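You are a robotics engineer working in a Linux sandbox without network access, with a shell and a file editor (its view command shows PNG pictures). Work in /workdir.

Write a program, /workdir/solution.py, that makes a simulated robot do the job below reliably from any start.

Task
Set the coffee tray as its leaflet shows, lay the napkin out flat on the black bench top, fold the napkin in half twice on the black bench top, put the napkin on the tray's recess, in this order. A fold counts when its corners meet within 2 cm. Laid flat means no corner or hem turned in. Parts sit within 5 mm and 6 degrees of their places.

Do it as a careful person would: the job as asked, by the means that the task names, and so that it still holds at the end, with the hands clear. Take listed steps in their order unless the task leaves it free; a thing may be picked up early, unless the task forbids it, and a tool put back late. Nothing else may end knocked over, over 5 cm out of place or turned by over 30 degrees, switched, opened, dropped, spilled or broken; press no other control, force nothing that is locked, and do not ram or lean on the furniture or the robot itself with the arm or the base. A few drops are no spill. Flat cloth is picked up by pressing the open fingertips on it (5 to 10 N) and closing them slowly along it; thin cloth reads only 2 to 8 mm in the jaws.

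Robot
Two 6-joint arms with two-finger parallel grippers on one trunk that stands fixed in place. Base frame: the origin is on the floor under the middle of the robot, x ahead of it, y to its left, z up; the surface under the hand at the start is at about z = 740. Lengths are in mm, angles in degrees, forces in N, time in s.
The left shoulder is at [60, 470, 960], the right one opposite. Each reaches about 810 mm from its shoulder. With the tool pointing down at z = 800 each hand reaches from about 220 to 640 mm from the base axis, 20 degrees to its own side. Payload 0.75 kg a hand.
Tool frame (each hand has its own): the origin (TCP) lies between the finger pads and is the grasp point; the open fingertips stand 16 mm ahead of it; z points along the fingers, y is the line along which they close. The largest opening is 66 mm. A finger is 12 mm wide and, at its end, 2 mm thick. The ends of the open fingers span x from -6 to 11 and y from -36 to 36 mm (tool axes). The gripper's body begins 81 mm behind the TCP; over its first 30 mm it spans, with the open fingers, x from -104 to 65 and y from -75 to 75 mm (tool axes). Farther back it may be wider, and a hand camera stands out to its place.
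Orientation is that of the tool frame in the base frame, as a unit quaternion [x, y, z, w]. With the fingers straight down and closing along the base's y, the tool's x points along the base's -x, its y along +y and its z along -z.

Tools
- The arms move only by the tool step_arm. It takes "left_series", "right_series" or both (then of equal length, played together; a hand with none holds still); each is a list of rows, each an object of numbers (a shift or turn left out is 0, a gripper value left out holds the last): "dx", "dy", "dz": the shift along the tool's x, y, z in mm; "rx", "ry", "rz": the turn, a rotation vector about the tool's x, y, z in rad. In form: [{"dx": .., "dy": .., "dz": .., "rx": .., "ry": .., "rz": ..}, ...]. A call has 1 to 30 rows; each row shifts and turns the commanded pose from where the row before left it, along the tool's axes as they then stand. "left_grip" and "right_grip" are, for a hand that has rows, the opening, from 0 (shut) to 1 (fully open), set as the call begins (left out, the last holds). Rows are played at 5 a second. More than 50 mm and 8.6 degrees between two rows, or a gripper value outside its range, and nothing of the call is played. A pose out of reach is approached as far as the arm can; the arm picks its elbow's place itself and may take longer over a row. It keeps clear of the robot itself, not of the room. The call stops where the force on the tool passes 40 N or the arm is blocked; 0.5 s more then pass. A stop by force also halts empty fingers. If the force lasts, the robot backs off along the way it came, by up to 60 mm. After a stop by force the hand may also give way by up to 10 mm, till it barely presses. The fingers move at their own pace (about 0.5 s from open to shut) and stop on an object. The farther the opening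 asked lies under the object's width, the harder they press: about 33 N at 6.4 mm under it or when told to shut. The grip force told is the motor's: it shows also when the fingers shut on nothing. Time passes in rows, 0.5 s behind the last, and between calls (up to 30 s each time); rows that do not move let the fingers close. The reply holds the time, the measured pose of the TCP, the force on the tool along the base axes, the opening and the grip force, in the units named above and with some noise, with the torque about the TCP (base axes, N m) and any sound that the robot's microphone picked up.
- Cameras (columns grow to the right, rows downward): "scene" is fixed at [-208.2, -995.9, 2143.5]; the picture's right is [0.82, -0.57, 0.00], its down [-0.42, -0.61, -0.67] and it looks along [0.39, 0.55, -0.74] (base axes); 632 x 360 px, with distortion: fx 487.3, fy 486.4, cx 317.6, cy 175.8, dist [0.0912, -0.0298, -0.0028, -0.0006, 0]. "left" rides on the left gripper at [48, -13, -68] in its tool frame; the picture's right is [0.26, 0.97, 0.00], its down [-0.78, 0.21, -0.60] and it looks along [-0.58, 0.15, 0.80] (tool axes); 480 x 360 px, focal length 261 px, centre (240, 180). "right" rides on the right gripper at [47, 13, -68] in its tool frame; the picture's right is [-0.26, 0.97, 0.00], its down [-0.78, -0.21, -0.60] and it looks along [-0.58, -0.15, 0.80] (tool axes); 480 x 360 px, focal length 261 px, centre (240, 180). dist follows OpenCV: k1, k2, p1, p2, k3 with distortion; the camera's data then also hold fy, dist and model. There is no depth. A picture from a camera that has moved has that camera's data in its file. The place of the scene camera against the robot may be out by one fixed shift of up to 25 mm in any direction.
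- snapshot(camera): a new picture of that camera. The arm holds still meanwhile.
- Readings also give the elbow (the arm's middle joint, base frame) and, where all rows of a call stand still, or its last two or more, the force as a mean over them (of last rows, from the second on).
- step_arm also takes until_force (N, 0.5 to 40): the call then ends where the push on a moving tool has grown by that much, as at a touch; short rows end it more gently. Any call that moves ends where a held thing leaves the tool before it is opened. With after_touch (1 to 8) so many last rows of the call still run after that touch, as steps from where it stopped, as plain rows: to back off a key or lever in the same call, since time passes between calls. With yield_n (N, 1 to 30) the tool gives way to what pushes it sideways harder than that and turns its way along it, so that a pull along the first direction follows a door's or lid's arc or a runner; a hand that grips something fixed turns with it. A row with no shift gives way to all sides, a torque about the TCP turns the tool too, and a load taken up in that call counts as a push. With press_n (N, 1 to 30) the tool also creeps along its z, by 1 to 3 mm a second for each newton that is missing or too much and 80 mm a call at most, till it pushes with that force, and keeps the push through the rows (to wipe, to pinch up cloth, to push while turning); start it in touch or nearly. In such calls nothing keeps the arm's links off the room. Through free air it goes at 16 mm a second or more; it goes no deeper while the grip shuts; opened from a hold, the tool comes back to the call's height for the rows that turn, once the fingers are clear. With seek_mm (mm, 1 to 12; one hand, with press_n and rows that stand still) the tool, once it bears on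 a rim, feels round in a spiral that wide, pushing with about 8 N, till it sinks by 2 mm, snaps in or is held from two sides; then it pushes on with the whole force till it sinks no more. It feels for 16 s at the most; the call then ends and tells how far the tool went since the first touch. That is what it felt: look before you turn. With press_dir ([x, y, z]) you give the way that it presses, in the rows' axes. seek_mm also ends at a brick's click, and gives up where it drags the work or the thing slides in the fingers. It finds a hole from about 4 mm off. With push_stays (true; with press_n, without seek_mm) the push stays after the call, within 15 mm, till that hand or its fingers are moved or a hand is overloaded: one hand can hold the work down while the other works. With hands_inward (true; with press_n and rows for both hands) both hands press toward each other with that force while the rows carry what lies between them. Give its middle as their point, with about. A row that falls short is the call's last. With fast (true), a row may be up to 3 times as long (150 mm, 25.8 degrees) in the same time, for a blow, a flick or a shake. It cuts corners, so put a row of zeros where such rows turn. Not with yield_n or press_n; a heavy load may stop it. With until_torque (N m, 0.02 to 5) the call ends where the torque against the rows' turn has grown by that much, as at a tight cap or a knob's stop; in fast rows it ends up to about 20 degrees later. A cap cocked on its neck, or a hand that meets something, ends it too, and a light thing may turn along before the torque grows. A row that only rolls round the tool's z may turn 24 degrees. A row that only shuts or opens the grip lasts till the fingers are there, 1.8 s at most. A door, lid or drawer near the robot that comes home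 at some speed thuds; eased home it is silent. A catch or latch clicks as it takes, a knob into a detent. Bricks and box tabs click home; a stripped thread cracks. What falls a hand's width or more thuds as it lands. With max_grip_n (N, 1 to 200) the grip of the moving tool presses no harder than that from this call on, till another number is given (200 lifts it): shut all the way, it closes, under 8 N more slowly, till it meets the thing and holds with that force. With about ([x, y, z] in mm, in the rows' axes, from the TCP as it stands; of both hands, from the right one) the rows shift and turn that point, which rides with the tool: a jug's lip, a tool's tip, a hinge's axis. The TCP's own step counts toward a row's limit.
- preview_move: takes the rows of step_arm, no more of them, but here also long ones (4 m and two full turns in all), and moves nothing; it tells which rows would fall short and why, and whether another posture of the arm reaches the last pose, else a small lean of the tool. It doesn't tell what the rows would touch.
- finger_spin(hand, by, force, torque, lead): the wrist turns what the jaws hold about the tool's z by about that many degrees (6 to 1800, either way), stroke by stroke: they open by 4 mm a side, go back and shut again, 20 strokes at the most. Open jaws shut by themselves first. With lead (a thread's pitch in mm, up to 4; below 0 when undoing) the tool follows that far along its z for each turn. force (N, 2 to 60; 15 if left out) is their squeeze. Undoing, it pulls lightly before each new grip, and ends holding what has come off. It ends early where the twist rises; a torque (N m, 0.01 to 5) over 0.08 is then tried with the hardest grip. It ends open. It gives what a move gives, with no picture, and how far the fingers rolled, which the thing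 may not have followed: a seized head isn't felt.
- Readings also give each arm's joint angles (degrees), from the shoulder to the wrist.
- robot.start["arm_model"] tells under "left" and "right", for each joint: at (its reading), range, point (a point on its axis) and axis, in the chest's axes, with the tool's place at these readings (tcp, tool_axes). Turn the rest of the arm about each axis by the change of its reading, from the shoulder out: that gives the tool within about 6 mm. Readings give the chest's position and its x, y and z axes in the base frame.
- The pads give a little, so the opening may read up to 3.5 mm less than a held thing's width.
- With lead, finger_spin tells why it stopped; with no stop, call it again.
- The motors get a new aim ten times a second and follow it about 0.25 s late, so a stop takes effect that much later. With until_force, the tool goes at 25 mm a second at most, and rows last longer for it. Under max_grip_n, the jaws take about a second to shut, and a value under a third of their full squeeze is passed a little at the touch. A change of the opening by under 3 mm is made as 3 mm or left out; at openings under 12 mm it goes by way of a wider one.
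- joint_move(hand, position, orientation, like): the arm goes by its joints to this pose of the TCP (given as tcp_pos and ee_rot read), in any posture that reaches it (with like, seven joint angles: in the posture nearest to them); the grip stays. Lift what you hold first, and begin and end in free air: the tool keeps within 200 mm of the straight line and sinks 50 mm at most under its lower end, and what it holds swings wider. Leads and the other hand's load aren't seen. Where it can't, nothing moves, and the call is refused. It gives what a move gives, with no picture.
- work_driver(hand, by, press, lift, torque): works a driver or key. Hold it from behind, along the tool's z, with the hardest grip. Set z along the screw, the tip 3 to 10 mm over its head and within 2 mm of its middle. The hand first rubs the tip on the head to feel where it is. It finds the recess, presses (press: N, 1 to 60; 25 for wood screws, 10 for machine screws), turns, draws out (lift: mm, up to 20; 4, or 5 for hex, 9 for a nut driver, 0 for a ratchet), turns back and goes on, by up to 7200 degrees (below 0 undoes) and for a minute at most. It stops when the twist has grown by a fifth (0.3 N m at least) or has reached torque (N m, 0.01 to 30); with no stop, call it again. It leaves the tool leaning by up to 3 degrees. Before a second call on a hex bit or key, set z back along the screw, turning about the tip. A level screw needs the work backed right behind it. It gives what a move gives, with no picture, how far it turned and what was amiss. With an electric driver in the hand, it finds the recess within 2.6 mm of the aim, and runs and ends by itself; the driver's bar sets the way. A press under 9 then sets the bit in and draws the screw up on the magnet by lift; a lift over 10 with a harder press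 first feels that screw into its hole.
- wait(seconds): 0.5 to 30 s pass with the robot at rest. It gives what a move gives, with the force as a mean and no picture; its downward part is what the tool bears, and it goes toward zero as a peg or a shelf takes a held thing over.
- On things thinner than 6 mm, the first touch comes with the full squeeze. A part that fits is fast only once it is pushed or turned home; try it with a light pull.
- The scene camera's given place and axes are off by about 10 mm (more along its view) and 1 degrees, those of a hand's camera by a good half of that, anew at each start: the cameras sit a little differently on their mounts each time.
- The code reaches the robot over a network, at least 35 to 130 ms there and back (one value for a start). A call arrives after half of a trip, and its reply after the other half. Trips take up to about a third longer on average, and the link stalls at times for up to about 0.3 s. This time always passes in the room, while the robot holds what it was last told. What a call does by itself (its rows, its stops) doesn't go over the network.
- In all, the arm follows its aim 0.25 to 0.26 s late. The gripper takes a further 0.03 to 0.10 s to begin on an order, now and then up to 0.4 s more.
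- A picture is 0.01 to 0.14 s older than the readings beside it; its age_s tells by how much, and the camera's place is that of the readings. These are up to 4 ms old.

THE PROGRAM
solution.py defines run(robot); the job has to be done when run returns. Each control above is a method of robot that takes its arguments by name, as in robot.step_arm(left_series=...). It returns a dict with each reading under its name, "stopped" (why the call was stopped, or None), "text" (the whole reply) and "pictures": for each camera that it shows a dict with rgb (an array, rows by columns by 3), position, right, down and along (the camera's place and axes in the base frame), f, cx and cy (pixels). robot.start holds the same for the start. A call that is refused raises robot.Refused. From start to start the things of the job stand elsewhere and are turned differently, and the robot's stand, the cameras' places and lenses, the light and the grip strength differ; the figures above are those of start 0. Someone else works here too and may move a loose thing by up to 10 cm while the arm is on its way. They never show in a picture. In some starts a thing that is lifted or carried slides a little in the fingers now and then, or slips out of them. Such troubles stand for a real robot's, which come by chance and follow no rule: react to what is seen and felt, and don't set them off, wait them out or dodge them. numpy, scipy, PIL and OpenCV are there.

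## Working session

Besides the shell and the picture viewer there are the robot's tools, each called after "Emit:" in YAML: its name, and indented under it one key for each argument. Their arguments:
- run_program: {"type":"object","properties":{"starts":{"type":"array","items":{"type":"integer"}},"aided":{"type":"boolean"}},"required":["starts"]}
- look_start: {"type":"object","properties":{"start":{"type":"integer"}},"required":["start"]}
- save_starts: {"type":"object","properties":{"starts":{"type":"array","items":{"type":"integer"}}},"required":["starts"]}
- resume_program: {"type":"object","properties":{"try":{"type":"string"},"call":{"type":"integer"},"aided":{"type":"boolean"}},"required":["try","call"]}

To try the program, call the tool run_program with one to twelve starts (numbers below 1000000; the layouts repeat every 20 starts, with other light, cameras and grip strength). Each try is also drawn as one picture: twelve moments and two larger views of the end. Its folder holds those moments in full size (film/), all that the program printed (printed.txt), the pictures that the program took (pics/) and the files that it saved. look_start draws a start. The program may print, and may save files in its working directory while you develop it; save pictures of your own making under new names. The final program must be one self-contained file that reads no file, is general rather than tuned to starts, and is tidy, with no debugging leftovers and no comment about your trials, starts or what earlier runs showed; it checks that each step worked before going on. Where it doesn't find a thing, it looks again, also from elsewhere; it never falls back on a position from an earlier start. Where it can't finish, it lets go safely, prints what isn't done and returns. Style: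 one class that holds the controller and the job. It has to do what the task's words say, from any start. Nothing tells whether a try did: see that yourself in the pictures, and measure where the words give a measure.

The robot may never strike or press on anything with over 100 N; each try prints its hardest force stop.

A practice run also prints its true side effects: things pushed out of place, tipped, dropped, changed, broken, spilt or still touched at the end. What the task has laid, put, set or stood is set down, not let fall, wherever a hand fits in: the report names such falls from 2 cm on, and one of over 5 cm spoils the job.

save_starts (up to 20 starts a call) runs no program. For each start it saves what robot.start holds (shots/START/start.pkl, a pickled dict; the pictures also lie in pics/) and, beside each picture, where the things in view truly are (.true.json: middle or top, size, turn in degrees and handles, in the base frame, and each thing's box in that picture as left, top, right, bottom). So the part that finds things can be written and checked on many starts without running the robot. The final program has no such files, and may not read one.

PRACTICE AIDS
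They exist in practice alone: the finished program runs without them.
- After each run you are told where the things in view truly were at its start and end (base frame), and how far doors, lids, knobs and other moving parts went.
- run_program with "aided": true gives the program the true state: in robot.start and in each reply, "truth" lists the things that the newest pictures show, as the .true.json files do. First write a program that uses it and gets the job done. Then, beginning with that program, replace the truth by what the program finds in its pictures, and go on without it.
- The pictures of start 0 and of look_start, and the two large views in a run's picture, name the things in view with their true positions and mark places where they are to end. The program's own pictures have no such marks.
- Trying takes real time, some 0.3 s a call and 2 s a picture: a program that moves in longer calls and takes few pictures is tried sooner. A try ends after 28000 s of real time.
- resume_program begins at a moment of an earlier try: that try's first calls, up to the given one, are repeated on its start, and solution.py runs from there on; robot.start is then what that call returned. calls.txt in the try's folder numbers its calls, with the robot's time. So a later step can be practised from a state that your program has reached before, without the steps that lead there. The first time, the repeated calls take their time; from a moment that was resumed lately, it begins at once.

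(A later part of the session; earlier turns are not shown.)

```bash
cd /workdir; cat src/00_head.py src/05_helpers.py src/10_arm.py; cat src/80_dev.py exp/n1.py exp/common.py
```

```text
"""Sets the coffee tray, then spreads the napkin, folds it twice and lays it in the tray's recess.

Lengths are in mm and angles in degrees.  Poses are (position, rotation matrix) in the base frame.
The tray doubles as a calibration target: every picture of it refines a model of each arm's errors.
"""
import itertools
from types import SimpleNamespace as Record

import cv2
import numpy as np
from scipy import ndimage
from scipy.spatial.transform import Rotation

UP = np.array([0.0, 0.0, 1.0])
SIDE = {"left": -1, "right": 1}
OTHER = {"left": "right", "right": "left"}

# Arm: link lengths, joint limits kept a little inside the true ones, and the joints' softness.
UPPER_ARM, ELBOW_OFFSET, FOREARM, HAND = 300.0, 60.0, 300.0, 200.0
JOINT_LOW = np.array([-100.0, -60.0, 27.0, -150.0, 12.0, -168.0])
JOINT_HIGH = np.array([100.0, 70.5, 160.0, 150.0, 120.0, 168.0])
COMPLIANCE = np.array([1.0, 0.19, 0.21, 3.0, 1.2, 3.0])  # degrees per N m
STAND_X = 256.0  # how near a low gripper's body may come to the robot's stand
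FREE_FORCE = 2.0  # the upward force that friction makes a hand read on its way down

# Gripper, in the tool frame; a finger's y counts outward from half the opening.
OPENING = 66.0
GRIP = 20.0  # squeeze on the parts, N
TIP = np.array([2.5, 0.0, 16.5])
FINGER_SECTIONS = ((17.0, -2.0, 8.0, 0.0, 2.5), (-36.0, -24.0, 27.0, 4.0, 26.0), (-70.0, -22.0, 22.0, 4.0, 27.0))
BODY_BOXES = (((-23, -76, -99), (21, 76, -75)), ((15, -26, -96), (68, 26, -66)), ((-118, -23, -138), (-20, 23, -95)),
              ((-40, -32, -230), (32, 32, -95)))

# Spread of the arm errors: joint offsets, base shift, base lean, camera shift, camera turn.
ERROR_SPREAD = np.array([0.7, 0.7, 1.0, 2.5, 2.0, 2.0, 5, 5, 3, 0.35, 0.35, 5, 5, 5, 0.8, 0.8, 0.8])
ERRORS = {"left": np.arange(17), "right": np.arange(17, 34)}
TRAY_POSE = np.arange(34, 37)

# Tray, in its own frame: u points from the recess to the seats, v to the left.
BENCH_Z, RECESS_Z, PLATE_Z, RIM_Z = 740.0, 748.0, 755.0, 758.0
TRAY_HALF = np.array([172.0, 115.0])
PLATE_U, RECESS_U = 26.0, -69.0
SEATS = {"glass": (132.5, 72.8, 21.1), "dish": (132.5, 0.0, 25.6), "pumpkin": (132.5, -72.8, 23.1),
         "pot": (61.7, 72.8, 25.4), "jug": (61.7, 0.0, 19.6), "saucer": (61.7, -72.8, 27.4)}

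# The parts in the leaflet's order.
#   rim: height, then the radii of the edges seen there; bulge: half height of a rounded body; skirt: a disc's thickness
#   hue: log(R/G), log(G/B) and log brightness against the bench; patch: the radii between which that colour shows
#   grip: width, fingertips' height and pad depth of the hold; lug: reach and radius of a handle or spout
#   on: the part that carries it; foot: the height of its foot when set; yaw and period: its turn when set
PARTS = {name: Record(**{"bulge": 0.0, "skirt": 0.0, "lug": None, "on": None, "foot": RECESS_Z, "yaw": None, "period": 360.0, **spec})
         for name, spec in dict(
    glass=dict(radius=23.0, height=72.0, rim=(72.0, 21.3, 23.1), hue=(0.0, 0.0, 0.1), patch=(0, 20), grip=(45, 51, 9)),
    dish=dict(radius=24.5, height=12.0, rim=(11.5, 22.0, 24.8), hue=(0.23, 0.8, 0.4), patch=(0, 22), grip=(49, 5.5, 3)),
    candle=dict(radius=19.0, height=22.0, rim=(22.0, 19.1), hue=(0.02, 0.08, 1.1), patch=(0, 18), grip=(38, 11, 5),
                on="dish", foot=752.0),
    pumpkin=dict(radius=25.5, height=46.0, rim=(19.0, 25.0), hue=(0.55, 0.85, 0.45), patch=(6, 22), grip=(49, 13, 6),
                 bulge=21.0, yaw=0.0, period=36.0),
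    pot=dict(radius=25.0, height=38.0, rim=(38.0, 22.0, 24.8), hue=(0.42, 0.1, 0.2), patch=(22.5, 25), grip=(49, 19, 9)),
    lid=dict(radius=26.0, height=26.0, rim=(12.0, 26.0), hue=(0.15, 0.24, 0.65), patch=(0, 24), grip=(17, 16, 4),
             skirt=4.0, on="pot", foot=779.0),
    jug=dict(radius=20.5, height=52.0, rim=(52.0, 15.0, 18.3), hue=(0.02, 0.08, 1.0), patch=(15, 18), grip=(36.5, 36, 12),
             lug=(18.0, 6.0), yaw=90.0),
    saucer=dict(radius=29.0, height=16.0, rim=(16.0, 29.1), hue=(0.02, 0.08, 1.0), patch=(0, 28), grip=(57, 9, 4)),
    cup=dict(radius=26.5, height=50.0, rim=(50.0, 23.8, 26.7), hue=(-0.22, 0.14, 0.2), patch=(24, 26.5), grip=(53, 31, 9),
             lug=(35.0, 9.0), yaw=-90.0, on="saucer", foot=753.0),
).items()}

HEADINGS, TILTS = np.arange(-180.0, 180.0, 6.0), np.arange(-42.0, 52.0, 3.0)  # the holds that are tried

# The bench in the frame of the tray as first seen: where parts may stand and where the napkin has room (each as near
# right and far left corner), the wall, the two leaning leaflets (foot, end, side) and the next table's things.
PARTS_AREA = np.array([[-215.0, -312.0], [350.0, 115.0]])
BENCH_FREE = np.array([[-205.0, 117.0], [222.0, 500.0]])
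WALL_U = 378.0
LEAFLETS = ((218.0, 90.0, 1), (170.0, -308.0, -1))
CLUTTER_V, CLUTTER_Z = -335.0, 772.0

NAPKIN = 296.0  # side

def turn(axis, degrees):
    """Rotation matrix about the x, y or z axis."""
    c, s = np.cos(np.radians(degrees)), np.sin(np.radians(degrees))
    if axis == "x":
        return np.array([[1, 0, 0], [0, c, -s], [0, s, c]])
    if axis == "y":
        return np.array([[c, 0, s], [0, 1, 0], [-s, 0, c]])
    return np.array([[c, -s, 0], [s, c, 0], [0, 0, 1]])


def spin(vector):
    """Rotation matrix of a rotation vector in degrees."""
    return cv2.Rodrigues(np.radians(np.asarray(vector, float)))[0]


def spin_vector(matrix):
    return np.degrees(Rotation.from_matrix(matrix).as_rotvec())


def tool_axes(heading, tilt=0.0):
    """Tool orientation whose camera looks toward `heading`; a positive tilt leans the fingers that way."""
    return turn("z", heading) @ turn("y", 180.0 - tilt)


def wrap(degrees, period=360.0):
    return (degrees + period / 2) % period - period / 2


def bearing(vector):
    return np.degrees(np.arctan2(vector[1], vector[0]))


def direction(degrees):
    """Level unit vector (or vectors) at the given bearing."""
    a = np.radians(degrees)
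    return np.stack([np.cos(a), np.sin(a), np.zeros_like(a)], -1)


def length(vectors):
    return np.linalg.norm(vectors, axis=-1)


def unit(vectors):
    return vectors / np.maximum(length(vectors), 1e-9)[..., None]


def at_height(point, z):
    return np.array([point[0], point[1], z], float)


def at_height_all(points, z):
    return points * [1, 1, 0] + z * UP


def box_corners(low, high):
    return np.array(np.meshgrid(*zip(low, high), indexing="ij"), float).reshape(3, -1).T


def sample(image, pixels, outside=0.0):
    """Bilinear samples of an image at an array of (column, row) positions."""
    flat = np.clip(pixels, -1e4, 1e4).reshape(-1, pixels.shape[-2], 2).astype(np.float32)
    values = cv2.remap(image, flat, None, cv2.INTER_LINEAR, borderValue=(outside,) * 4)
    return values.reshape(pixels.shape[:-1] + image.shape[2:])


class CoffeeTrayJob:
    """Controller of the two arms, and the job that it does."""

    class Trouble(Exception):
        """A step that cannot be finished."""

    def __init__(self, robot):
        self.robot = robot
        self.reading, self.gap, self.command, self.mount = {}, {}, {}, {}
        self.note(robot.start)
        for hand in SIDE:
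            position, axes = self.command[hand] = self.reading[hand]
            eye, eye_axes = self.given_pose(robot.start["pictures"][hand])
            self.mount[hand] = axes.T @ (eye - position), axes.T @ eye_axes
        self.estimate = np.zeros(37)
        self.sightings = []
        self.trace = [] #DEV
        self.covariance = np.eye(34) #DEV
        self.parts, self.heading, self.twist, self.skins = {}, {}, {}, {}
        self.done = []
        self.friction = {hand: np.zeros((2, 6)) for hand in SIDE}
        self.adrift = set()
        self.caught = False

    # ---------------------------------------------------------------- kinematics

    @staticmethod
    def shoulder(hand):
        return np.array([60.0, -470.0 * SIDE[hand], 960.0])

    def forward(self, hand, q):
        """Tool pose of the ideal arm."""
        side = SIDE[hand]
        axes = turn("z", side * q[0]) @ turn("y", q[1])
        position = self.shoulder(hand) + axes @ [ELBOW_OFFSET, 0.0, UPPER_ARM]
        axes = axes @ turn("y", q[2])
        position = position + FOREARM * axes[:, 2]
        axes = axes @ turn("z", side * q[3]) @ turn("y", q[4]) @ turn("z", side * q[5])
        return position + HAND * axes[:, 2], axes

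    def inverse(self, hand, position, axes):
        """Joint angles of the ideal arm, elbow up; a pose out of reach gives the stretched arm."""
        side, upper = SIDE[hand], np.hypot(ELBOW_OFFSET, UPPER_ARM)
        wrist = position - HAND * axes[:, 2] - self.shoulder(hand)
        bend = np.arccos(np.clip((wrist @ wrist - upper ** 2 - FOREARM ** 2) / (2 * upper * FOREARM), -1, 1))
        crook = np.arctan2(ELBOW_OFFSET, UPPER_ARM)
        lean = np.arctan2(np.hypot(*wrist[:2]), wrist[2])
        lean -= np.arctan2(FOREARM * np.sin(bend), upper + FOREARM * np.cos(bend))
        swing = np.arctan2(wrist[1], wrist[0])
        m = (turn("z", np.degrees(swing)) @ turn("y", np.degrees(lean + bend))).T @ axes
        return np.degrees([side * swing, lean - crook, bend + crook, side * np.arctan2(m[1, 2], m[0, 2]),
                           np.arccos(np.clip(m[2, 2], -1, 1)), side * np.arctan2(m[2, 1], -m[2, 0])])

    def true_pose(self, hand, q, errors=None):
        """Where the tool really is when the joints read q."""
        errors = self.estimate[ERRORS[hand]] if errors is None else errors
        position, axes = self.forward(hand, q + errors[:6])
        lean, base = spin([errors[9], errors[10], 0.0]), self.shoulder(hand)
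        return base + errors[6:9] + lean @ (position - base), lean @ axes

    def joints_for(self, hand, position, axes):
        """The joint readings at which the tool really has this pose."""
        errors = self.estimate[ERRORS[hand]]
        lean, base = spin([errors[9], errors[10], 0.0]), self.shoulder(hand)
        return self.inverse(hand, base + lean.T @ (position - base - errors[6:9]), lean.T @ axes) - errors[:6]

    def reaches(self, hand, position, axes, margin=0.0):
        """Whether the joints allow this pose, with the gripper clear of the robot's stand."""
        q = self.joints_for(hand, position, axes)
        x, _, z = self.forward(hand, q)[0] - 100 * axes[:, 2]
        clear = z > 1000 or x > STAND_X - 0.45 * max(z - 857, 0)
        return bool(clear and np.all(q > JOINT_LOW + margin) and np.all(q < JOINT_HIGH - margin))

    def joints(self, hand):
        return self.inverse(hand, *self.reading[hand])

    def pose(self, hand):
        return self.true_pose(hand, self.joints(hand))

    def camera_on_tool(self, hand, errors=None):
        errors = self.estimate[ERRORS[hand]] if errors is None else errors
        return self.mount[hand][0] + errors[11:14], spin(errors[14:17]) @ self.mount[hand][1]

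    # ---------------------------------------------------------------- motion

    def note(self, reply):
        for hand in SIDE:
            axes = Rotation.from_quat(reply[hand + "_ee_rot"]).as_matrix()
            self.reading[hand] = np.array(reply[hand + "_tcp_pos"], float), axes
            self.gap[hand] = reply[hand + "_finger_gap"]
        self.reply = reply

    def dead_band(self, hand, q):
        """Middle and half width of the range in which a joint's command may lie off its angle at rest."""
        upper, fore, tool = np.sin(np.radians([q[1] + 11.3, q[1] + q[2], q[1] + q[2] + q[4]]))
        weight = 6.2 * upper + 3.6 * fore + 0.65 * tool + 0.12  # rough torque at the shoulder, N m
        low, high = self.friction[hand]
        half = np.array([0.1, 0.45 + 0.05 * weight, 0.3, 0.15, 0.2, 0.2])
        return (np.array([0.0, -0.1 - 0.15 * weight, -0.25, 0.0, 0.0, 0.0]) + (high + low) / 2,
                np.maximum(half + (high - low) / 2, 0.4 * half))

    def play(self, aims, gap=None, step=48.0, **options):
        """Sends each hand in `aims` through its commanded joint angles; tells whether no stop came."""
        rows, poses = {hand: [] for hand in aims}, {hand: [self.command[hand]] for hand in aims}
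        for postures in zip(*aims.values()):
            moves = []
            for hand, q in zip(aims, postures):
                (position, axes), (goal, goal_axes) = poses[hand][-1], self.forward(hand, q)
                moves.append((goal - position, spin_vector(axes.T @ goal_axes)))
            count = int(max(max(1, np.ceil(length(a) / step), np.ceil(length(b) / 8.4)) for a, b in moves))
            for hand, (shift, rotation) in zip(aims, moves):
                for _ in range(count):
                    position, axes = poses[hand][-1]
                    values = np.r_[axes.T @ shift, np.radians(rotation)] / count
                    rows[hand].append(dict(zip(("dx", "dy", "dz", "rx", "ry", "rz"), values.tolist())))
                    poses[hand].append((position + shift / count, axes @ spin(rotation / count)))
        if gap is not None:
            options.update({hand + "_grip": float(np.clip(gap / OPENING, 0, 1)) for hand in aims})
        for first in range(0, max(map(len, rows.values())), 30):
            series = {hand + "_series": rows[hand][first:first + 30] for hand in aims}
            self.note(self.robot.step_arm(**series, **options))
            if self.reply["stopped"] or any("out of reach" in key for key in self.reply):
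                self.command.update({hand: self.reading[hand] for hand in aims})
                self.adrift.update(aims)
                self.log("STOPPED", self.reply["stopped"], [v for k, v in self.reply.items() if "out of reach" in k]) #DEV
                return False
            self.command.update({hand: poses[hand][:first + 31][-1] for hand in aims})
        return True

    def give(self, hand, q, force):
        """Angles by which the soft joints must be led for the fingertips to exert this force."""
        poses = [self.forward(hand, q + 0.01 * e) for e in np.vstack([np.zeros(6), np.eye(6)])]
        tips = np.array([position + axes @ TIP for position, axes in poses])
        return COMPLIANCE * ((tips[1:] - tips[0]) @ force) / np.radians(0.01) / 1000

    def follow(self, paths, rest=0, **options):
        """Moves each hand through the joint angles of its path, leading each joint by its friction.

        `rest` more rows let the arm come to a stand, and the friction is learnt from where it does.
        """
        aims, ways = {hand: [] for hand in paths}, {}
        for hand, path in paths.items():
            if hand in self.adrift and self.tip(hand)[2] > RIM_Z + 60:
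                self.take_posture(hand, self.joints(hand))
            first = before = self.joints(hand)
            middle, half = self.dead_band(hand, before)
            drag = np.clip((self.inverse(hand, *self.command[hand]) - before - middle) / half, -1, 1)
            for q in path + path[-1:] * rest:
                middle, half = self.dead_band(hand, q)
                drag = np.clip(drag + (q - before) / 0.12, -1, 1)
                aims[hand].append(q + middle + half * drag)
                before = q
            ways[hand] = np.where((before - first) * drag > 1.0, np.trunc(drag), 0)
        if not self.play(aims, **options):
            return False
        for hand, way in ways.items():
            if rest and hand not in self.adrift and self.tip(hand)[2] > BENCH_Z + 10:
                short = np.clip(paths[hand][-1] - self.joints(hand), -0.6, 0.6)
                self.friction[hand] += 0.3 * short * np.array([way < 0, way > 0])
        return True

    def bear_down(self, hand, force, floor, tries=5):
        """Leads the fingertips down until they press with this force; `floor` is where they should touch."""
        felt = self.reply[hand + "_ft_force"][2] - FREE_FORCE
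        for _ in range(tries):
            q, (position, axes) = self.joints(hand), self.pose(hand)
            air = np.clip(self.tip(hand)[2] - floor, 0, 8) if felt < 2.5 else 0.0
            lead = self.joints_for(hand, position - air * UP, axes) - q + self.give(hand, q, (felt - force) * UP)
            aim = self.inverse(hand, *self.command[hand]) + lead
            if not self.play({hand: [aim, aim, aim]}):
                return False
            felt = self.reply.get(hand + "_mean force", self.reply[hand + "_ft_force"])[2] - FREE_FORCE
            if felt > force - 1.5:
                return True
        return False

    def straight(self, hand, start, goal, step):
        """Joint angles along the straight line between two tool poses."""
        rotation = spin_vector(start[1].T @ goal[1])
        count = int(max(1, np.ceil(length(goal[0] - start[0]) / step), np.ceil(length(rotation) / 7.0)))
        return [self.joints_for(hand, start[0] + (goal[0] - start[0]) * t, start[1] @ spin(rotation * t))
                for t in np.arange(1, count + 1) / count]

    def sweep(self, hand, start, goal, step=38.0):
        """Joint angles evenly spaced between two postures."""
        ways = [self.forward(hand, start + (goal - start) * t) for t in np.linspace(0, 1, 5)]
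        travel = sum(length(b[0] - a[0]) for a, b in zip(ways, ways[1:]))
        turning = sum(length(spin_vector(a[1].T @ b[1])) for a, b in zip(ways, ways[1:]))
        count = int(max(1, np.ceil(travel / step), np.ceil(turning / 7.2)))
        return [start + (goal - start) * t for t in np.arange(1, count + 1) / count]

    def line_to(self, hand, position, axes=None, step=25.0, **options):
        start = self.pose(hand)
        goal = np.asarray(position, float), start[1] if axes is None else axes
        return self.follow({hand: self.straight(hand, start, goal, step)}, **options)

    def swing_to(self, hand, position, axes, **options):
        """Takes an empty hand to a pose by its joints, arching over what stands in the way."""
        start, goal = self.joints(hand), self.joints_for(hand, np.asarray(position, float), axes)
        path = self.sweep(hand, start, goal)
        share = np.arange(1, len(path) + 1) / len(path)

        def room(q):
            pose = self.true_pose(hand, q)
            return min(self.clearance(*pose, OPENING), self.room_beside(hand, *pose))

        least = min(25.0, room(start) - 2, room(goal) - 2)
        arches = [list(path - np.outer(np.sqrt(4 * share * (1 - share)), [0, arch, 0, 0, 0, 0])) for arch in range(0, 31, 5)]
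        clear = next((arch for arch in arches if all(room(q) > least for q in arch)), None)
        if not clear: self.log("NO ARCH", hand, [round(min(map(room, arch))) for arch in arches], round(least)) #DEV
        return self.follow({hand: clear or max(arches, key=lambda arch: min(map(room, arch)))}, **options)

    def set_gap(self, hand, gap, **options):
        return self.play({hand: [self.inverse(hand, *self.command[hand])]}, gap=gap, **options)

    def take_posture(self, hand, q):
        """Commands joint angles outright, which also makes the commanded pose known after a stop."""
        position, axes = self.forward(hand, q + self.dead_band(hand, q)[0])
        try:
            self.note(self.robot.joint_move(hand=hand, position=position.tolist(), like=np.insert(q, 2, 0).tolist(),
                                            orientation=Rotation.from_matrix(axes).as_quat().tolist()))
            self.command[hand] = self.reading[hand] if self.reply["stopped"] else (position, axes)
            self.adrift.discard(hand)
            return not self.reply["stopped"]
        except self.robot.Refused as refusal:
            self.log("REFUSED", refusal) #DEV
            return False

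    def settle(self, hand, position, axes, point=np.zeros(3), within=(0.8, 1.5, 1.0), tries=6):
        """Works a point of the tool onto its place against the joints' friction.

        `within` holds the level distance, the height and the angle that may remain.
        """
        scale, boldness, step = np.repeat(within, (2, 1, 3)), np.full(6, 0.7), np.zeros(6)

        def miss(q):
            now, now_axes = self.true_pose(hand, q)
            return np.r_[now + now_axes @ point - position - axes @ point, spin_vector(now_axes @ axes.T)] / scale

        for attempt in range(tries + 1):
            q = self.joints(hand)
            left = miss(q)
            self.trace.append(left * scale) #DEV
            if max(length(left[:2]), abs(left[2]), length(left[3:])) < 1:
                return True
            slopes = np.array([miss(q + 0.01 * e) - left for e in np.eye(6)]).T / 0.01
            before, step = step, -np.linalg.solve(slopes.T @ slopes + np.diag([1, 8, 3, 1, 1, 1]), slopes.T @ left)
            boldness[step * before < -0.01] *= 0.6
            aim = self.inverse(hand, *self.command[hand])
            middle, half = self.dead_band(hand, q)
            slack = np.maximum(half - np.sign(step) * (aim - q - middle), 0) * (np.abs(step) > 0.25 * half)
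            if attempt == tries or not self.play({hand: [aim + step + boldness * np.sign(step) * slack] * 4}):
                return False

    def park(self, hand):
        position = np.array([270.0, -440.0 * SIDE[hand], 1020.0])
        for _ in range(3):
            if length(self.pose(hand)[0] - position) < 40 or self.swing_to(hand, position, tool_axes(0)):
                return
            self.line_to(hand, self.pose(hand)[0] + [0, -70 * SIDE[hand], 20])

    def use(self, hand):
        """Gives one hand the whole bench."""
        self.park(OTHER[hand])

    def log(self, *a): #DEV
        print("%6.1f #%d" % (self.reply.get("time_s", 0), getattr(self.robot, "n", 0)), *a, file=open("log.txt", "a")) #DEV
    def peek(self, tag, camera="scene"): #DEV
        r = self.robot.snapshot(camera=camera) #DEV
        cv2.imwrite("peek_%03d_%s.png" % (self.robot.n, tag), np.asarray(r["pictures"][camera]["rgb"])[..., ::-1]) #DEV
        for t in r.get("truth") or []: #DEV
            if t["name"] == "napkin": self.log("TRUTH", tag, np.array(t["own_corners"]).astype(int).tolist(), t["lies_open"], t["top_z"]) #DEV
    def mark(self, tag, **extra): #DEV
        save(self, self.robot, tag, **extra) #DEV
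    def draw(self, tag, outline, corners=(), marks=()): #DEV
        im, grid = self.picture #DEV
        im = np.where(im[..., 1:2] > 0, self.mosaic[..., ::-1] * 1.3, 0).clip(0, 255).astype(np.uint8).copy() #DEV
        px = lambda p: tuple(int(round(v)) for v in (self.to_tray(p) - self.to_tray(grid[0, 0]))[1::-1]) #DEV
        for p, s in zip(outline.points[::3], outline.sighted[::3]) if outline else (): cv2.circle(im, px(p), 0, (0, 255, 0) if s else (255, 0, 255)) #DEV
        for k in corners: #DEV
            cv2.line(im, px(k.tip), px(k.tip + 22 * k.inward), (255, 255, 0)) #DEV
            cv2.putText(im, "%d %d/%d" % (k.angle, *k.runs), px(k.tip), 0, 0.45, (255, 255, 255)) #DEV
        for p in marks: cv2.circle(im, px(p), 3, (255, 0, 0), -1) #DEV
        cv2.imwrite("map_%03d_%s.png" % (self.robot.n, tag), im) #DEV
    def truth(self, name="napkin"): #DEV
        return next((t for t in self.reply.get("truth") or [] if name in t["name"]), None) #DEV
    def tell(self, tag, origin=(0, 0, 0)): #DEV
        t = self.truth() #DEV
        if t: self.log("TRUTH", tag, (np.array(t["own_corners"]) - origin).astype(int).tolist(), t["lies_open"], t["top_z"]) #DEV
    def true_part(self, name): #DEV
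        LONG = dict(glass='small water glass', dish='brass candle dish', pumpkin='mini pumpkin', pot='red sugar pot', jug='little cream jug', saucer='little saucer', cup='green coffee cup', lid='wooden sugar lid', candle='night light candle') #DEV
        t, tray = self.truth(LONG[name]), self.truth("oak coffee tray") #DEV
        if tray: self.true_tray = tray #DEV
        if not t or not hasattr(self, "true_tray"): return None #DEV
        yaw = t["yaw"] + {"jug": 180, "pumpkin": 90}.get(name, 0) #DEV
        c = np.array([*t["centre"][:2], t["foot_top_z"][0]]) - (8.5 * direction(yaw) if name == "cup" else 0) #DEV
        ty = wrap(self.true_tray["yaw"], 90) #DEV
        return self.on_tray(self.to_tray(c, [*self.true_tray["centre"][:2], ty])), yaw - ty + self.estimate[36], t["tilt"] #DEV
    def miss_of(self, part): #DEV
        t = self.true_part(part.name) #DEV
        return t and "%s y%s t%d" % ((t[0] - part.foot).round(1), "" if part.yaw is None else round(wrap(t[1] - part.yaw, PARTS[part.name].period)), t[2]) #DEV
    def check_parts(self): #DEV
        for n, p in self.parts.items(): #DEV
            t = self.true_part(n) #DEV
            if t and (length(t[0] - p.foot) > 4.5 or t[2] > 3): self.log("!! OFF", n, self.miss_of(p)) #DEV
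    def corner_gaps(self): #DEV
        t = self.truth() #DEV
        if t: C = np.array(t["own_corners"]); return sorted(round(length(C[k] - C[k - 1])) for k in range(4)) + [round(length(C[k] - C[k + 2])) for k in (0, 1)] #DEV
    def draw_air(self, view, grid, rows, columns): #DEV
        im = self.from_above(view, view.rgb, grid)[..., ::-1].clip(0, 255).astype(np.uint8).copy(); m = np.zeros(im.shape[:2], np.uint8); m[rows, columns] = 1 #DEV
        cv2.drawContours(im, cv2.findContours(m, cv2.RETR_EXTERNAL, cv2.CHAIN_APPROX_NONE)[0], -1, (0, 255, 0)); cv2.imwrite("air_%03d_low.png" % self.robot.n, im) #DEV
exec(open('/workdir/exp/common.py').read())
class Budget(Exception): pass
LIMIT=[150]
_lift=CoffeeTrayJob.lift_napkin
def lift(J,o,*a):
    if J.robot.n>LIMIT[0]: raise Budget()
    return _lift(J,o,*a)
CoffeeTrayJob.lift_napkin=lift
_ft=CoffeeTrayJob.folded_to
def ft(J,o,size):
    ok=_ft(J,o,size); g=J.corner_gaps(); J.log('VERDICT',ok)
    return ok if g is None else g[1]<30 if np.ndim(size) else max(g)<40
CoffeeTrayJob.folded_to=ft
def run(robot):
    import traceback,os
    J,x=begin(robot); J.fold_gap=47; J.log('TY',x.ty)
    if os.environ.get('DRY')and os.environ.get('AIR'):
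        CoffeeTrayJob.smooth_out=lambda J,o:(o,False); low=CoffeeTrayJob.lowest_corner
        CoffeeTrayJob.lowest_corner=lambda J:(low(J),J.tip('left')+[20,10,-350])[1]
    elif os.environ.get('DRY'):
        CoffeeTrayJob.folded_to=lambda J,o,s:(_ft(J,o,s),True)[1]; CoffeeTrayJob.smooth_out=lambda J,o:(o,True)
    try: J.do_napkin(); J.log('RESULT done')
    except Budget: J.log('RESULT budget')
    except Exception: J.log('RESULT',traceback.format_exc()[-600:])
    J.leave()
class X:
    def __init__(s,J,robot): s.J=J; s.robot=robot; s.ty=round((J.estimate[35]+72)/100)*100-72
    def W(s,p):
        "truth -> calibrated world"
        return s.J.on_tray(np.array(p,float)-[460,s.ty,0])
    def tc(s): return s.W(s.J.truth()['own_corners'])
    def uv(s,tag):
        J=s.J; o=J.on_bench(0,0); t=J.truth(); J.log(tag,(s.tc()-o).round().astype(int).tolist(),t['lies_open'],t['top_z']-740,'tips',[(J.tip(h)-o).round().astype(int).tolist() for h in('right','left')],[J.gap[h] for h in('right','left')])
def begin(robot):
    "calibrated job with virtual parts"
    import os,json
    robot=Rec(robot)
    if os.environ.get('DRY'):
        J,_=restore(CoffeeTrayJob,robot,*os.environ['DRY'].split())
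        return J,X(J,robot)
    key=lambda s:'%.0f %.0f %.0f'%tuple(np.round(s['pictures']['scene']['position']))
    known=json.load(open('/workdir/dev/cal.json'))
    if key(robot.start) in known:
        J,_=restore(CoffeeTrayJob,robot,known[key(robot.start)],'cal'); J.note(robot.start); J.command=dict(J.reading); J.adrift=set(SIDE); J.heading={}
        J.park('right')
    else:
        J=CoffeeTrayJob(robot); J.locate_tray()
        for h in SIDE: J.calibrate_arm(h); J.park(h)
        J.done=list(PARTS); J.parts={n:J.place_of(n) for n in PARTS}; J.mark('cal')
    return J,X(J,robot)
def variant():
    import os
    L=open('/workdir/dev/queue.txt').read().split('\n')
    if not os.environ.get('DRY'): open('/workdir/dev/queue.txt','w').write('\n'.join(L[1:]))
    return L[0].split()
def spread4(x,tag):
    C=x.tc(); x.uv(tag); x.J.log(tag,'SPREAD',round(max(length(a-b) for a in C for b in C)))
```

```bash
cd /workdir; cat src/40_room.py; cat dev/folds.py
```

```text
    # ---------------------------------------------------------------- keeping clear

    @staticmethod
    def skin(corners, pitch):
        """Points on the faces of a six-sided piece, given by its corners in the order of `box_corners`."""
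        cube = corners.reshape(2, 2, 2, 3)
        counts = [int(length(np.diff(cube, axis=k)).max() / pitch) + 2 for k in range(3)]
        shares = np.stack(np.meshgrid(*[np.linspace(0, 1, n) for n in counts], indexing="ij"), -1).reshape(-1, 3)
        shares = shares[np.any((shares == 0) | (shares == 1), 1)]
        a, b, c = (np.stack([1 - share, share], 1) for share in shares.T)
        return np.einsum("ni,nj,nk,ijkl->nl", a, b, c, cube)

    def gripper_skin(self, gap):
        """Points on the gripper's surface in the tool frame: those of the fingers, and those of the body."""
        key = round(gap)
        if key not in self.skins:
            self.skins[key] = (np.vstack([self.skin(piece, 7.0) for piece in self.finger_pieces(key)]),
                               np.vstack([self.skin(box_corners(*box), 14.0) for box in BODY_BOXES]))
        return self.skins[key]

    def room_around(self, points, spared=(), tray=True):
        """Least distance of these points from the fixtures, the tray and all parts but the spared ones."""
        if not self.estimate[TRAY_POSE].any():
            return np.inf
        u, v, z = self.to_tray(points, self.bench).T
        room = min((WALL_U - u).min(), np.maximum(v - CLUTTER_V, z - CLUTTER_Z).min(),
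                   *(np.maximum(0.89 * (foot - u) + 0.45 * (z - BENCH_Z), side * (end - v)).min() for foot, end, side in LEAFLETS))
        if tray:
            local = self.to_tray(points)
            rim = np.where(local[:, 0] > PLATE_U + 3, PLATE_Z, RIM_Z)
            room = min(room, np.maximum((np.abs(local[:, :2]) - TRAY_HALF).max(1), z - rim).min())
        for name, part in self.parts.items():
            if name not in spared:
                room = min(room, self.distance_to(self.posts(part), points))
        return room

    def clearance(self, position, axes, gap, spared=(), over_tray=False):
        """Room around the gripper; its fingers may come near the spared parts, the bench and, if so told, the tray."""
        fingers, body = (position + points @ axes.T for points in self.gripper_skin(gap))
        return min(self.room_around(fingers, spared, not over_tray), self.room_around(body), body[:, 2].min() - BENCH_Z)

    def room_beside(self, hand, position, axes):
        """Distance of a gripper at this pose from the other gripper, its wrist included."""
        other = OTHER[hand]
        there, there_axes = self.pose(other)
        if length(position - 120 * axes[:, 2] - there + 120 * there_axes[:, 2]) > 380:
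            return np.inf
        points = (position + np.vstack(self.gripper_skin(OPENING)) @ axes.T - there) @ there_axes
        boxes = [(piece.min(0), piece.max(0)) for piece in self.finger_pieces(self.gap[other])] + list(BODY_BOXES)
        return min(length(np.maximum(np.maximum(low - points, points - high), 0)).min() for low, high in boxes)

    @staticmethod
    def posts(part):
        """Upright cylinders that hold a part, each as x, y, radius and top."""
        spec = PARTS[part.name]
        posts = [[*part.foot[:2], spec.radius, part.foot[2] + spec.height]]
        if spec.lug and part.yaw is None:
            posts[0][2] = sum(spec.lug)
        elif spec.lug:
            posts.append([*(part.foot + spec.lug[0] * direction(part.yaw))[:2], spec.lug[1], posts[0][3]])
        return np.array(posts)

    @staticmethod
    def distance_to(posts, points):
        return min(np.maximum(np.hypot(points[:, 0] - x, points[:, 1] - y) - radius, points[:, 2] - top).min()
                   for x, y, radius, top in posts)

    def part_hull(self, part):
        """Points around a part."""
        ring = direction(np.arange(0, 360, 30))
        return np.vstack([[x, y, z] + 1.04 * radius * ring for x, y, radius, top in self.posts(part)
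                          for z in (part.foot[2], top)])
"folds.py RUN : true corners through the folds, in the order near-right, far-right, far-left, near-left of the flat napkin"
import sys,glob,re,numpy as np
for d in sorted([d for a in sys.argv[1:] for d in glob.glob('/workdir/runs/%s*'%a)]):
    L=open(d+'/log.txt').read().split('\n')
    for i,l in enumerate(L):
        if 'MIDLINE' not in l: continue
        get=lambda x:np.array(eval(re.search(r'\[\[.*?\]\]',x)[0]))
        P=[x for x in L[:i] if 'TRUTH survey' in x]
        if not P: P=[x for x in L[i:] if 'TRUTH' in x][:1]
        C=get(P[-1]); o=[int(((C[:,:2]-C[:,:2].mean(0))@s).argmax()) for s in ([-1,-1],[1,-1],[1,1],[-1,1])]
        n=np.linalg.norm; print('==',d.split('/')[-1],l.split()[1],o,'flat hems',[round(n(C[o[k]]-C[o[k-3]])) for k in range(4)],'diag02/13',round(n(C[0]-C[2])),round(n(C[1]-C[3])))
        for x in L[i+1:]:
            if 'TRUTH survey' in x or 'RESULT' in x: break
            m=re.search(r'TRUTH (\w+) .* (\S+)$',x)
            if m and m[1] in sys.argv[0:0]+['hang','folded','mid','picked','brought']: print('  %-7s'%m[1],' '.join('%4d%4d%3d |'%tuple(c) for c in get(x)[o]),'top',int(float(m[2]))-740)
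            elif re.search(' soft | firm |hang gap',x): print('      ',re.sub(r"[(',)]",'',' '.join(x.split()[2:])),end='')
```

```bash
cd /workdir; python3 dev/folds.py 095 | cut -c1-200; cat dev/lib.py | head -60; ls runs/095_start7 | head -80 | tr '\n' ' '
```

```text
== 095_start0 #134 [1, 0, 3, 2] flat hems [294, 292, 291, 290] diag02/13 414 412
       soft left 8.5 right 5.4       firm left 8.5 right 5.4  hang     249  49 24 |  246  22 35 |  269 310 33 |  251 317 31 | top 177
  folded   163  22  1 |  145   8  1 |  167 301 11 |  167 313  4 | top 18
       soft left 12.6       firm left 7.5  mid      165  40  1 |  149  32  1 |  166 277  9 |  168 294  4 | top 23
  hang     176 327 54 |  166 319 54 |  172 352 79 |  181 338 55 | top 207
       hang gap 4.8  folded   174 183  4 |  174 177  1 |  181 161 10 |  182 183  5 | top 24
       soft left 15.3       firm left 4.1  picked   175 175  5 |  175 169  1 |  182 147  9 |  182 175  5 | top 29
  brought  162  30  3 |  166  23  6 |  148  24 24 |  164  32  1 | top 71
  folded   161  42  2 |  166  29  6 |  144  32 16 |  165  46  1 | top 51
  folded   161  42  2 |  166  29  6 |  144  32 16 |  165  46  1 | top 51
       soft left 25.2       firm left 0.0  folded   162  48  2 |  168  35  5 |  146  36 15 |  166  52  1 | top 51
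  folded   162  48  2 |  168  35  5 |  146  36 15 |  166  52  1 | top 51
       soft left 0.0       firm left 0.0  folded   162  51  2 |  168  38  6 |  146  40 16 |  166  55  1 | top 51
  folded   162  51  2 |  168  38  6 |  146  40 16 |  166  55  1 | top 51
       soft left 0.0       firm left 0.0  folded   162  55  2 |  168  42  6 |  146  44 16 |  166  59  2 | top 51
  folded   162  55  2 |  168  42  6 |  146  44 16 |  166  59  2 | top 51
       soft left 0.3       firm left 0.3  folded   162  55  2 |  168  42  6 |  146  44 16 |  166  59  2 | top 51
  folded   162  55  2 |  168  42  6 |  146  44 16 |  166  59  2 | top 51
== 095_start1 #100 [0, 3, 2, 1] flat hems [288, 293, 287, 286] diag02/13 411 405
       soft left 9.8 right 2.1       firm left 3.1 right 2.1  hang     246  19 45 |  258  31 37 |  266 322 42 |  242 306 34 | top 180
  folded   147  10  5 |  169  27  1 |  164 320 10 |  172 302  1 | top 20
       soft left 11.2       firm left 3.1  mid      153  34  5 |  173  53  1 |  171 294 10 |  176 284  1 | top 33
  hang     167 322 55 |  181 312 76 |  188 349 59 |  172 322 55 | top 207
       hang gap 2.8  folded   171 184  1 |  176 160  1 |  182 190  8 |  180 186  1 | top 26
       soft left 16.4       firm left 5.2  picked   175 174  1 |  184 149  1 |  185 177 10 |  183 175  1 | top 39
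  brought  161  44  1 |  163  16 19 |  168  55  5 |  166  43  1 | top 53
  folded   163  61  1 |  161  28 14 |  172  72  4 |  171  61  1 | top 42
  folded   163  61  1 |  161  28 14 |  172  72  4 |  171  61  1 | top 42
== 095_start10 #270 [2, 1, 0, 3] flat hems [280, 278, 293, 296] diag02/13 418 392
       soft left 2.3 right 3.2       firm left 2.3 right 1.7  hang     259  24 26 |  269  43 37 |  265 320 34 |  235 315 33 | top 179
  folded   160  14  1 |  154  36 15 |  167 318  1 |  168 311  1 | top 23
       soft left 11.6       firm left 7.6  mid      166  42  1 |  159  67 16 |  172 288  2 |  173 284  1 | top 33
  hang     177 305 75 |  157 296 93 |  182 342 79 |  177 327 78 | top 219
       hang gap 2.7  folded   193 163  1 |  163 126  0 |  182 175  1 |  184 170  1 | top 28
== 095_start12 #123 [2, 1, 0, 3] flat hems [289, 289, 288, 282] diag02/13 410 402
       soft left 9.4 right 1.9       firm left 9.0 right 1.9  hang     253  27 23 |  255  30 33 |  255 316 30 |  236 311 33 | top 176
  folded   163  15  1 |  163  22  4 |  169 310  2 |  162 308  1 | top 15
       soft left 12.8       firm left 5.3  mid      166  37  1 |  168  54  4 |  174 286  2 |  167 284  1 | top 38
  hang     174 316 42 |  175 317 75 |  181 353 76 |  172 325 73 | top 216
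       hang gap 2.2  folded   168 189 10 |  171 156  1 |  188 162  2 |  172 163  3 | top 30
       soft left 12.1       firm left 4.4  picked   174 176 10 |  174 144  2 |  190 146  4 |  175 148  3 | top 33
  brought  164  45  1 |  156   4 20 |  154   5 20 |  152  29 18 | top 53
  folded   173  55  1 |  164   5 21 |  168  19 20 |  163  41 14 | top 46
  folded   173  55  1 |  164   5 21 |  168  19 20 |  163  41 14 | top 46
== 095_start2 #120 [0, 3, 2, 1] flat hems [287, 290, 291, 281] diag02/13 408 404
       soft left 2.0 right 4.8       firm left 1.7 right 4.8  hang     251  27 40 |  257  26 41 |  266 311 30 |  254 311 30 | top 183
  folded   155  20  1 |  165  24  1 |  174 313  4 |  169 310  1 | top 15
       soft left 4.6       firm left 4.4  mid      160  40  1 |  168  54  1 |  181 280  6 |  175 282  1 | top 33
  hang     163 320 45 |  165 323 70 |  174 356 75 |  172 336 68 | top 215
       hang gap 2.0  folded   158 189  2 |  171 161  1 |  191 164  7 |  178 169  1 | top 22
== 095_start3 #194 [2, 1, 0, 3] flat hems [277, 265, 291, 290] diag02/13 409 384
       soft left 8.1 right 10.2       firm left 8.1 right 4.0  hang     241  30 28 |  264  52 39 |  257 322 56 |  217 301 49 | top 178
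  folded   156  20  2 |  151  45 20 |  156 315  1 |  126 294  0 | top 20
== 095_start5 #116 [2, 1, 0, 3] flat hems [286, 291, 292, 290] diag02/13 423 397
       soft left 11.5 right 12.7       firm left 3.9 right 5.2  hang     256  16 25 |  272  28 32 |  275 315 30 |  251 306 31 | top 176
  folded   172   9  1 |  176  24  6 |  180 314  1 |  175 305  1 | top 16
       soft left 13.3       firm left 3.6  mid      181  39  1 |  184  54  5 |  185 283  2 |  180 277  1 | top 50
  hang     172 307 55 |  162 292 72 |  193 325 73 |  181 322 70 | top 216
       hang gap 2.2  folded   185 174  1 |  176 142  0 |  195 169  5 |  189 167  3 | top 27
       soft right 22.3       firm right 8.3  picked   181 168  1 |  173 137  0 |  191 157  6 |  186 159  4 | top 23
  brought  194 -12  9 |  198 -26  9 |  207 -32 11 |  201 -32 11 | top 34
  folded   197 -11  9 |  199 -21  9 |  209 -28 12 |  203 -27 12 | top 29
  folded   202 -33  9 |  205 -46  9 |  214 -52 12 |  209 -52 11 | top 30
== 095_start7 #84 [0, 3, 2, 1] flat hems [290, 293, 288, 291] diag02/13 415 407
       soft left 5.3 right 7.9       firm left 5.3 right 7.9  hang     238  23 30 |  247  25 45 |  260 313 33 |  254 312 32 | top 179
  folded   166  14  1 |  156  18  2 |  174 311  1 |  170 309  1 | top 14
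       soft left 10.8       firm left 2.6  mid      167  35  1 |  159  42  2 |  173 280  1 |  166 286  2 | top 36
  hang     178 322 54 |  176 321 70 |  176 347 71 |  143 331 55 | top 217
       hang gap 2.6  folded   176 180  1 |  176 160  1 |  177 169  3 |  140 183  4 | top 25
import numpy as np, pickle, time
from scipy.spatial.transform import Rotation as Rot
class Rec:
    """wraps robot and records calls"""
    def __init__(s, robot):
        s.r=robot; s.Refused=robot.Refused; s.start=robot.start; s.f=open('log.pkl','wb'); s.n=0
        pickle.dump(('start',{},robot.start),s.f); s.f.flush()
    def __getattr__(s,name):
        fn=getattr(s.r,name)
        def call(**kw):
            rep=fn(**kw); s.n+=1
            pickle.dump((name,kw,{k:v for k,v in rep.items()}),s.f); s.f.flush()
            return rep
        return call
    def note(s,tag,**kw):
        pickle.dump(('note',dict(tag=tag,**kw),{}),s.f); s.f.flush()
def load(p):
    out=[]
    with open(p,'rb') as f:
        while True:
            try: out.append(pickle.load(f))
            except EOFError: break
    return out
DOWN=np.array([[-1,0,0],[0,1,0],[0,0,-1.]])
def Rz(d): return Rot.from_euler('z',d,degrees=True).as_matrix()
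def Ry(d): return Rot.from_euler('y',d,degrees=True).as_matrix()
def Rx(d): return Rot.from_euler('x',d,degrees=True).as_matrix()
def pose(r,h): return np.array(r[h+'_tcp_pos'],float), Rot.from_quat(r[h+'_ee_rot']).as_matrix()
def rows_between(p0,R0,p1,R1,step=40,ang=7.5):
    rv=Rot.from_matrix(R0.T@R1).as_rotvec()
    n=int(max(1,np.ceil(np.linalg.norm(p1-p0)/step),np.ceil(np.degrees(np.linalg.norm(rv))/ang)))
    rows=[];R=R0
    for i in range(n):
        d=R.T@(p1-p0)/n
        rows.append(dict(dx=d[0],dy=d[1],dz=d[2],rx=rv[0]/n,ry=rv[1]/n,rz=rv[2]/n))
        R=R@Rot.from_rotvec(rv/n).as_matrix()
    return [{k:float(v) for k,v in r.items()} for r in rows]
SG={'left':-1,'right':1}
def rx(a): c,s=np.cos(a),np.sin(a); return np.array([[1,0,0],[0,c,-s],[0,s,c]])
def ry(a): c,s=np.cos(a),np.sin(a); return np.array([[c,0,s],[0,1,0],[-s,0,c]])
def rz(a): c,s=np.cos(a),np.sin(a); return np.array([[c,-s,0],[s,c,0],[0,0,1]])
def shoulder(h): return np.array([60,-470*SG[h],960.])
def fk(h,q):
    """q: 6 joint angles in degrees"""
    s=SG[h]; q=np.radians(q)
    R=rz(s*q[0])@ry(q[1]); p=shoulder(h)+R@[60,0,300.]
    R=R@ry(q[2]); p=p+R@[0,0,300.]
    R=R@rz(s*q[3])@ry(q[4])@rz(s*q[5])
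    return p+R@[0,0,200.],R
def ik(h,p,R):
    s=SG[h]; w=p-200*R[:,2]-shoulder(h)
    d=np.linalg.norm(w); L1=np.hypot(60,300); L2=300
    c=(d*d-L1*L1-L2*L2)/(2*L1*L2)
    if abs(c)>1: return None
    e=np.arccos(c); off=np.arctan2(60,300)
    hd=np.arctan2(w[1],w[0]); a=np.arctan2(np.hypot(w[0],w[1]),w[2])-np.arctan2(L2*np.sin(e),L1+L2*np.cos(e))
    q2=a-off; q3=e+off
    M=(rz(hd)@ry(q2+q3)).T@R
    q5=np.arccos(np.clip(M[2,2],-1,1)); q4=np.arctan2(M[1,2],M[0,2]); q6=np.arctan2(M[2,1],-M[2,0])
    return np.degrees([s*hd,q2,q3,s*q4,q5,s*q6])
air_019_low.png air_021_low.png air_141_low.png air_143_low.png calls.txt ck_c129.pkl ck_c195.pkl ck_c7.pkl ck_c83.pkl ck_f1_105.pkl ck_f2_121.pkl ck_flat83.pkl ck_mid84.pkl film film.png log.pkl log.txt map_007_survey.png map_040_holds.png map_040_survey.png map_042_nearl.png map_054_nearl.png map_083_survey.png map_109_folded.png map_125_folded.png map_129_survey.png map_162_holds.png map_162_survey.png map_164_nearl.png map_195_survey.png map_206_survey.png map_221_survey.png map_240_survey.png map_254_survey.png map_268_survey.png map_279_survey.png map_294_survey.png map_309_survey.png pics printed.txt solution.py 
```

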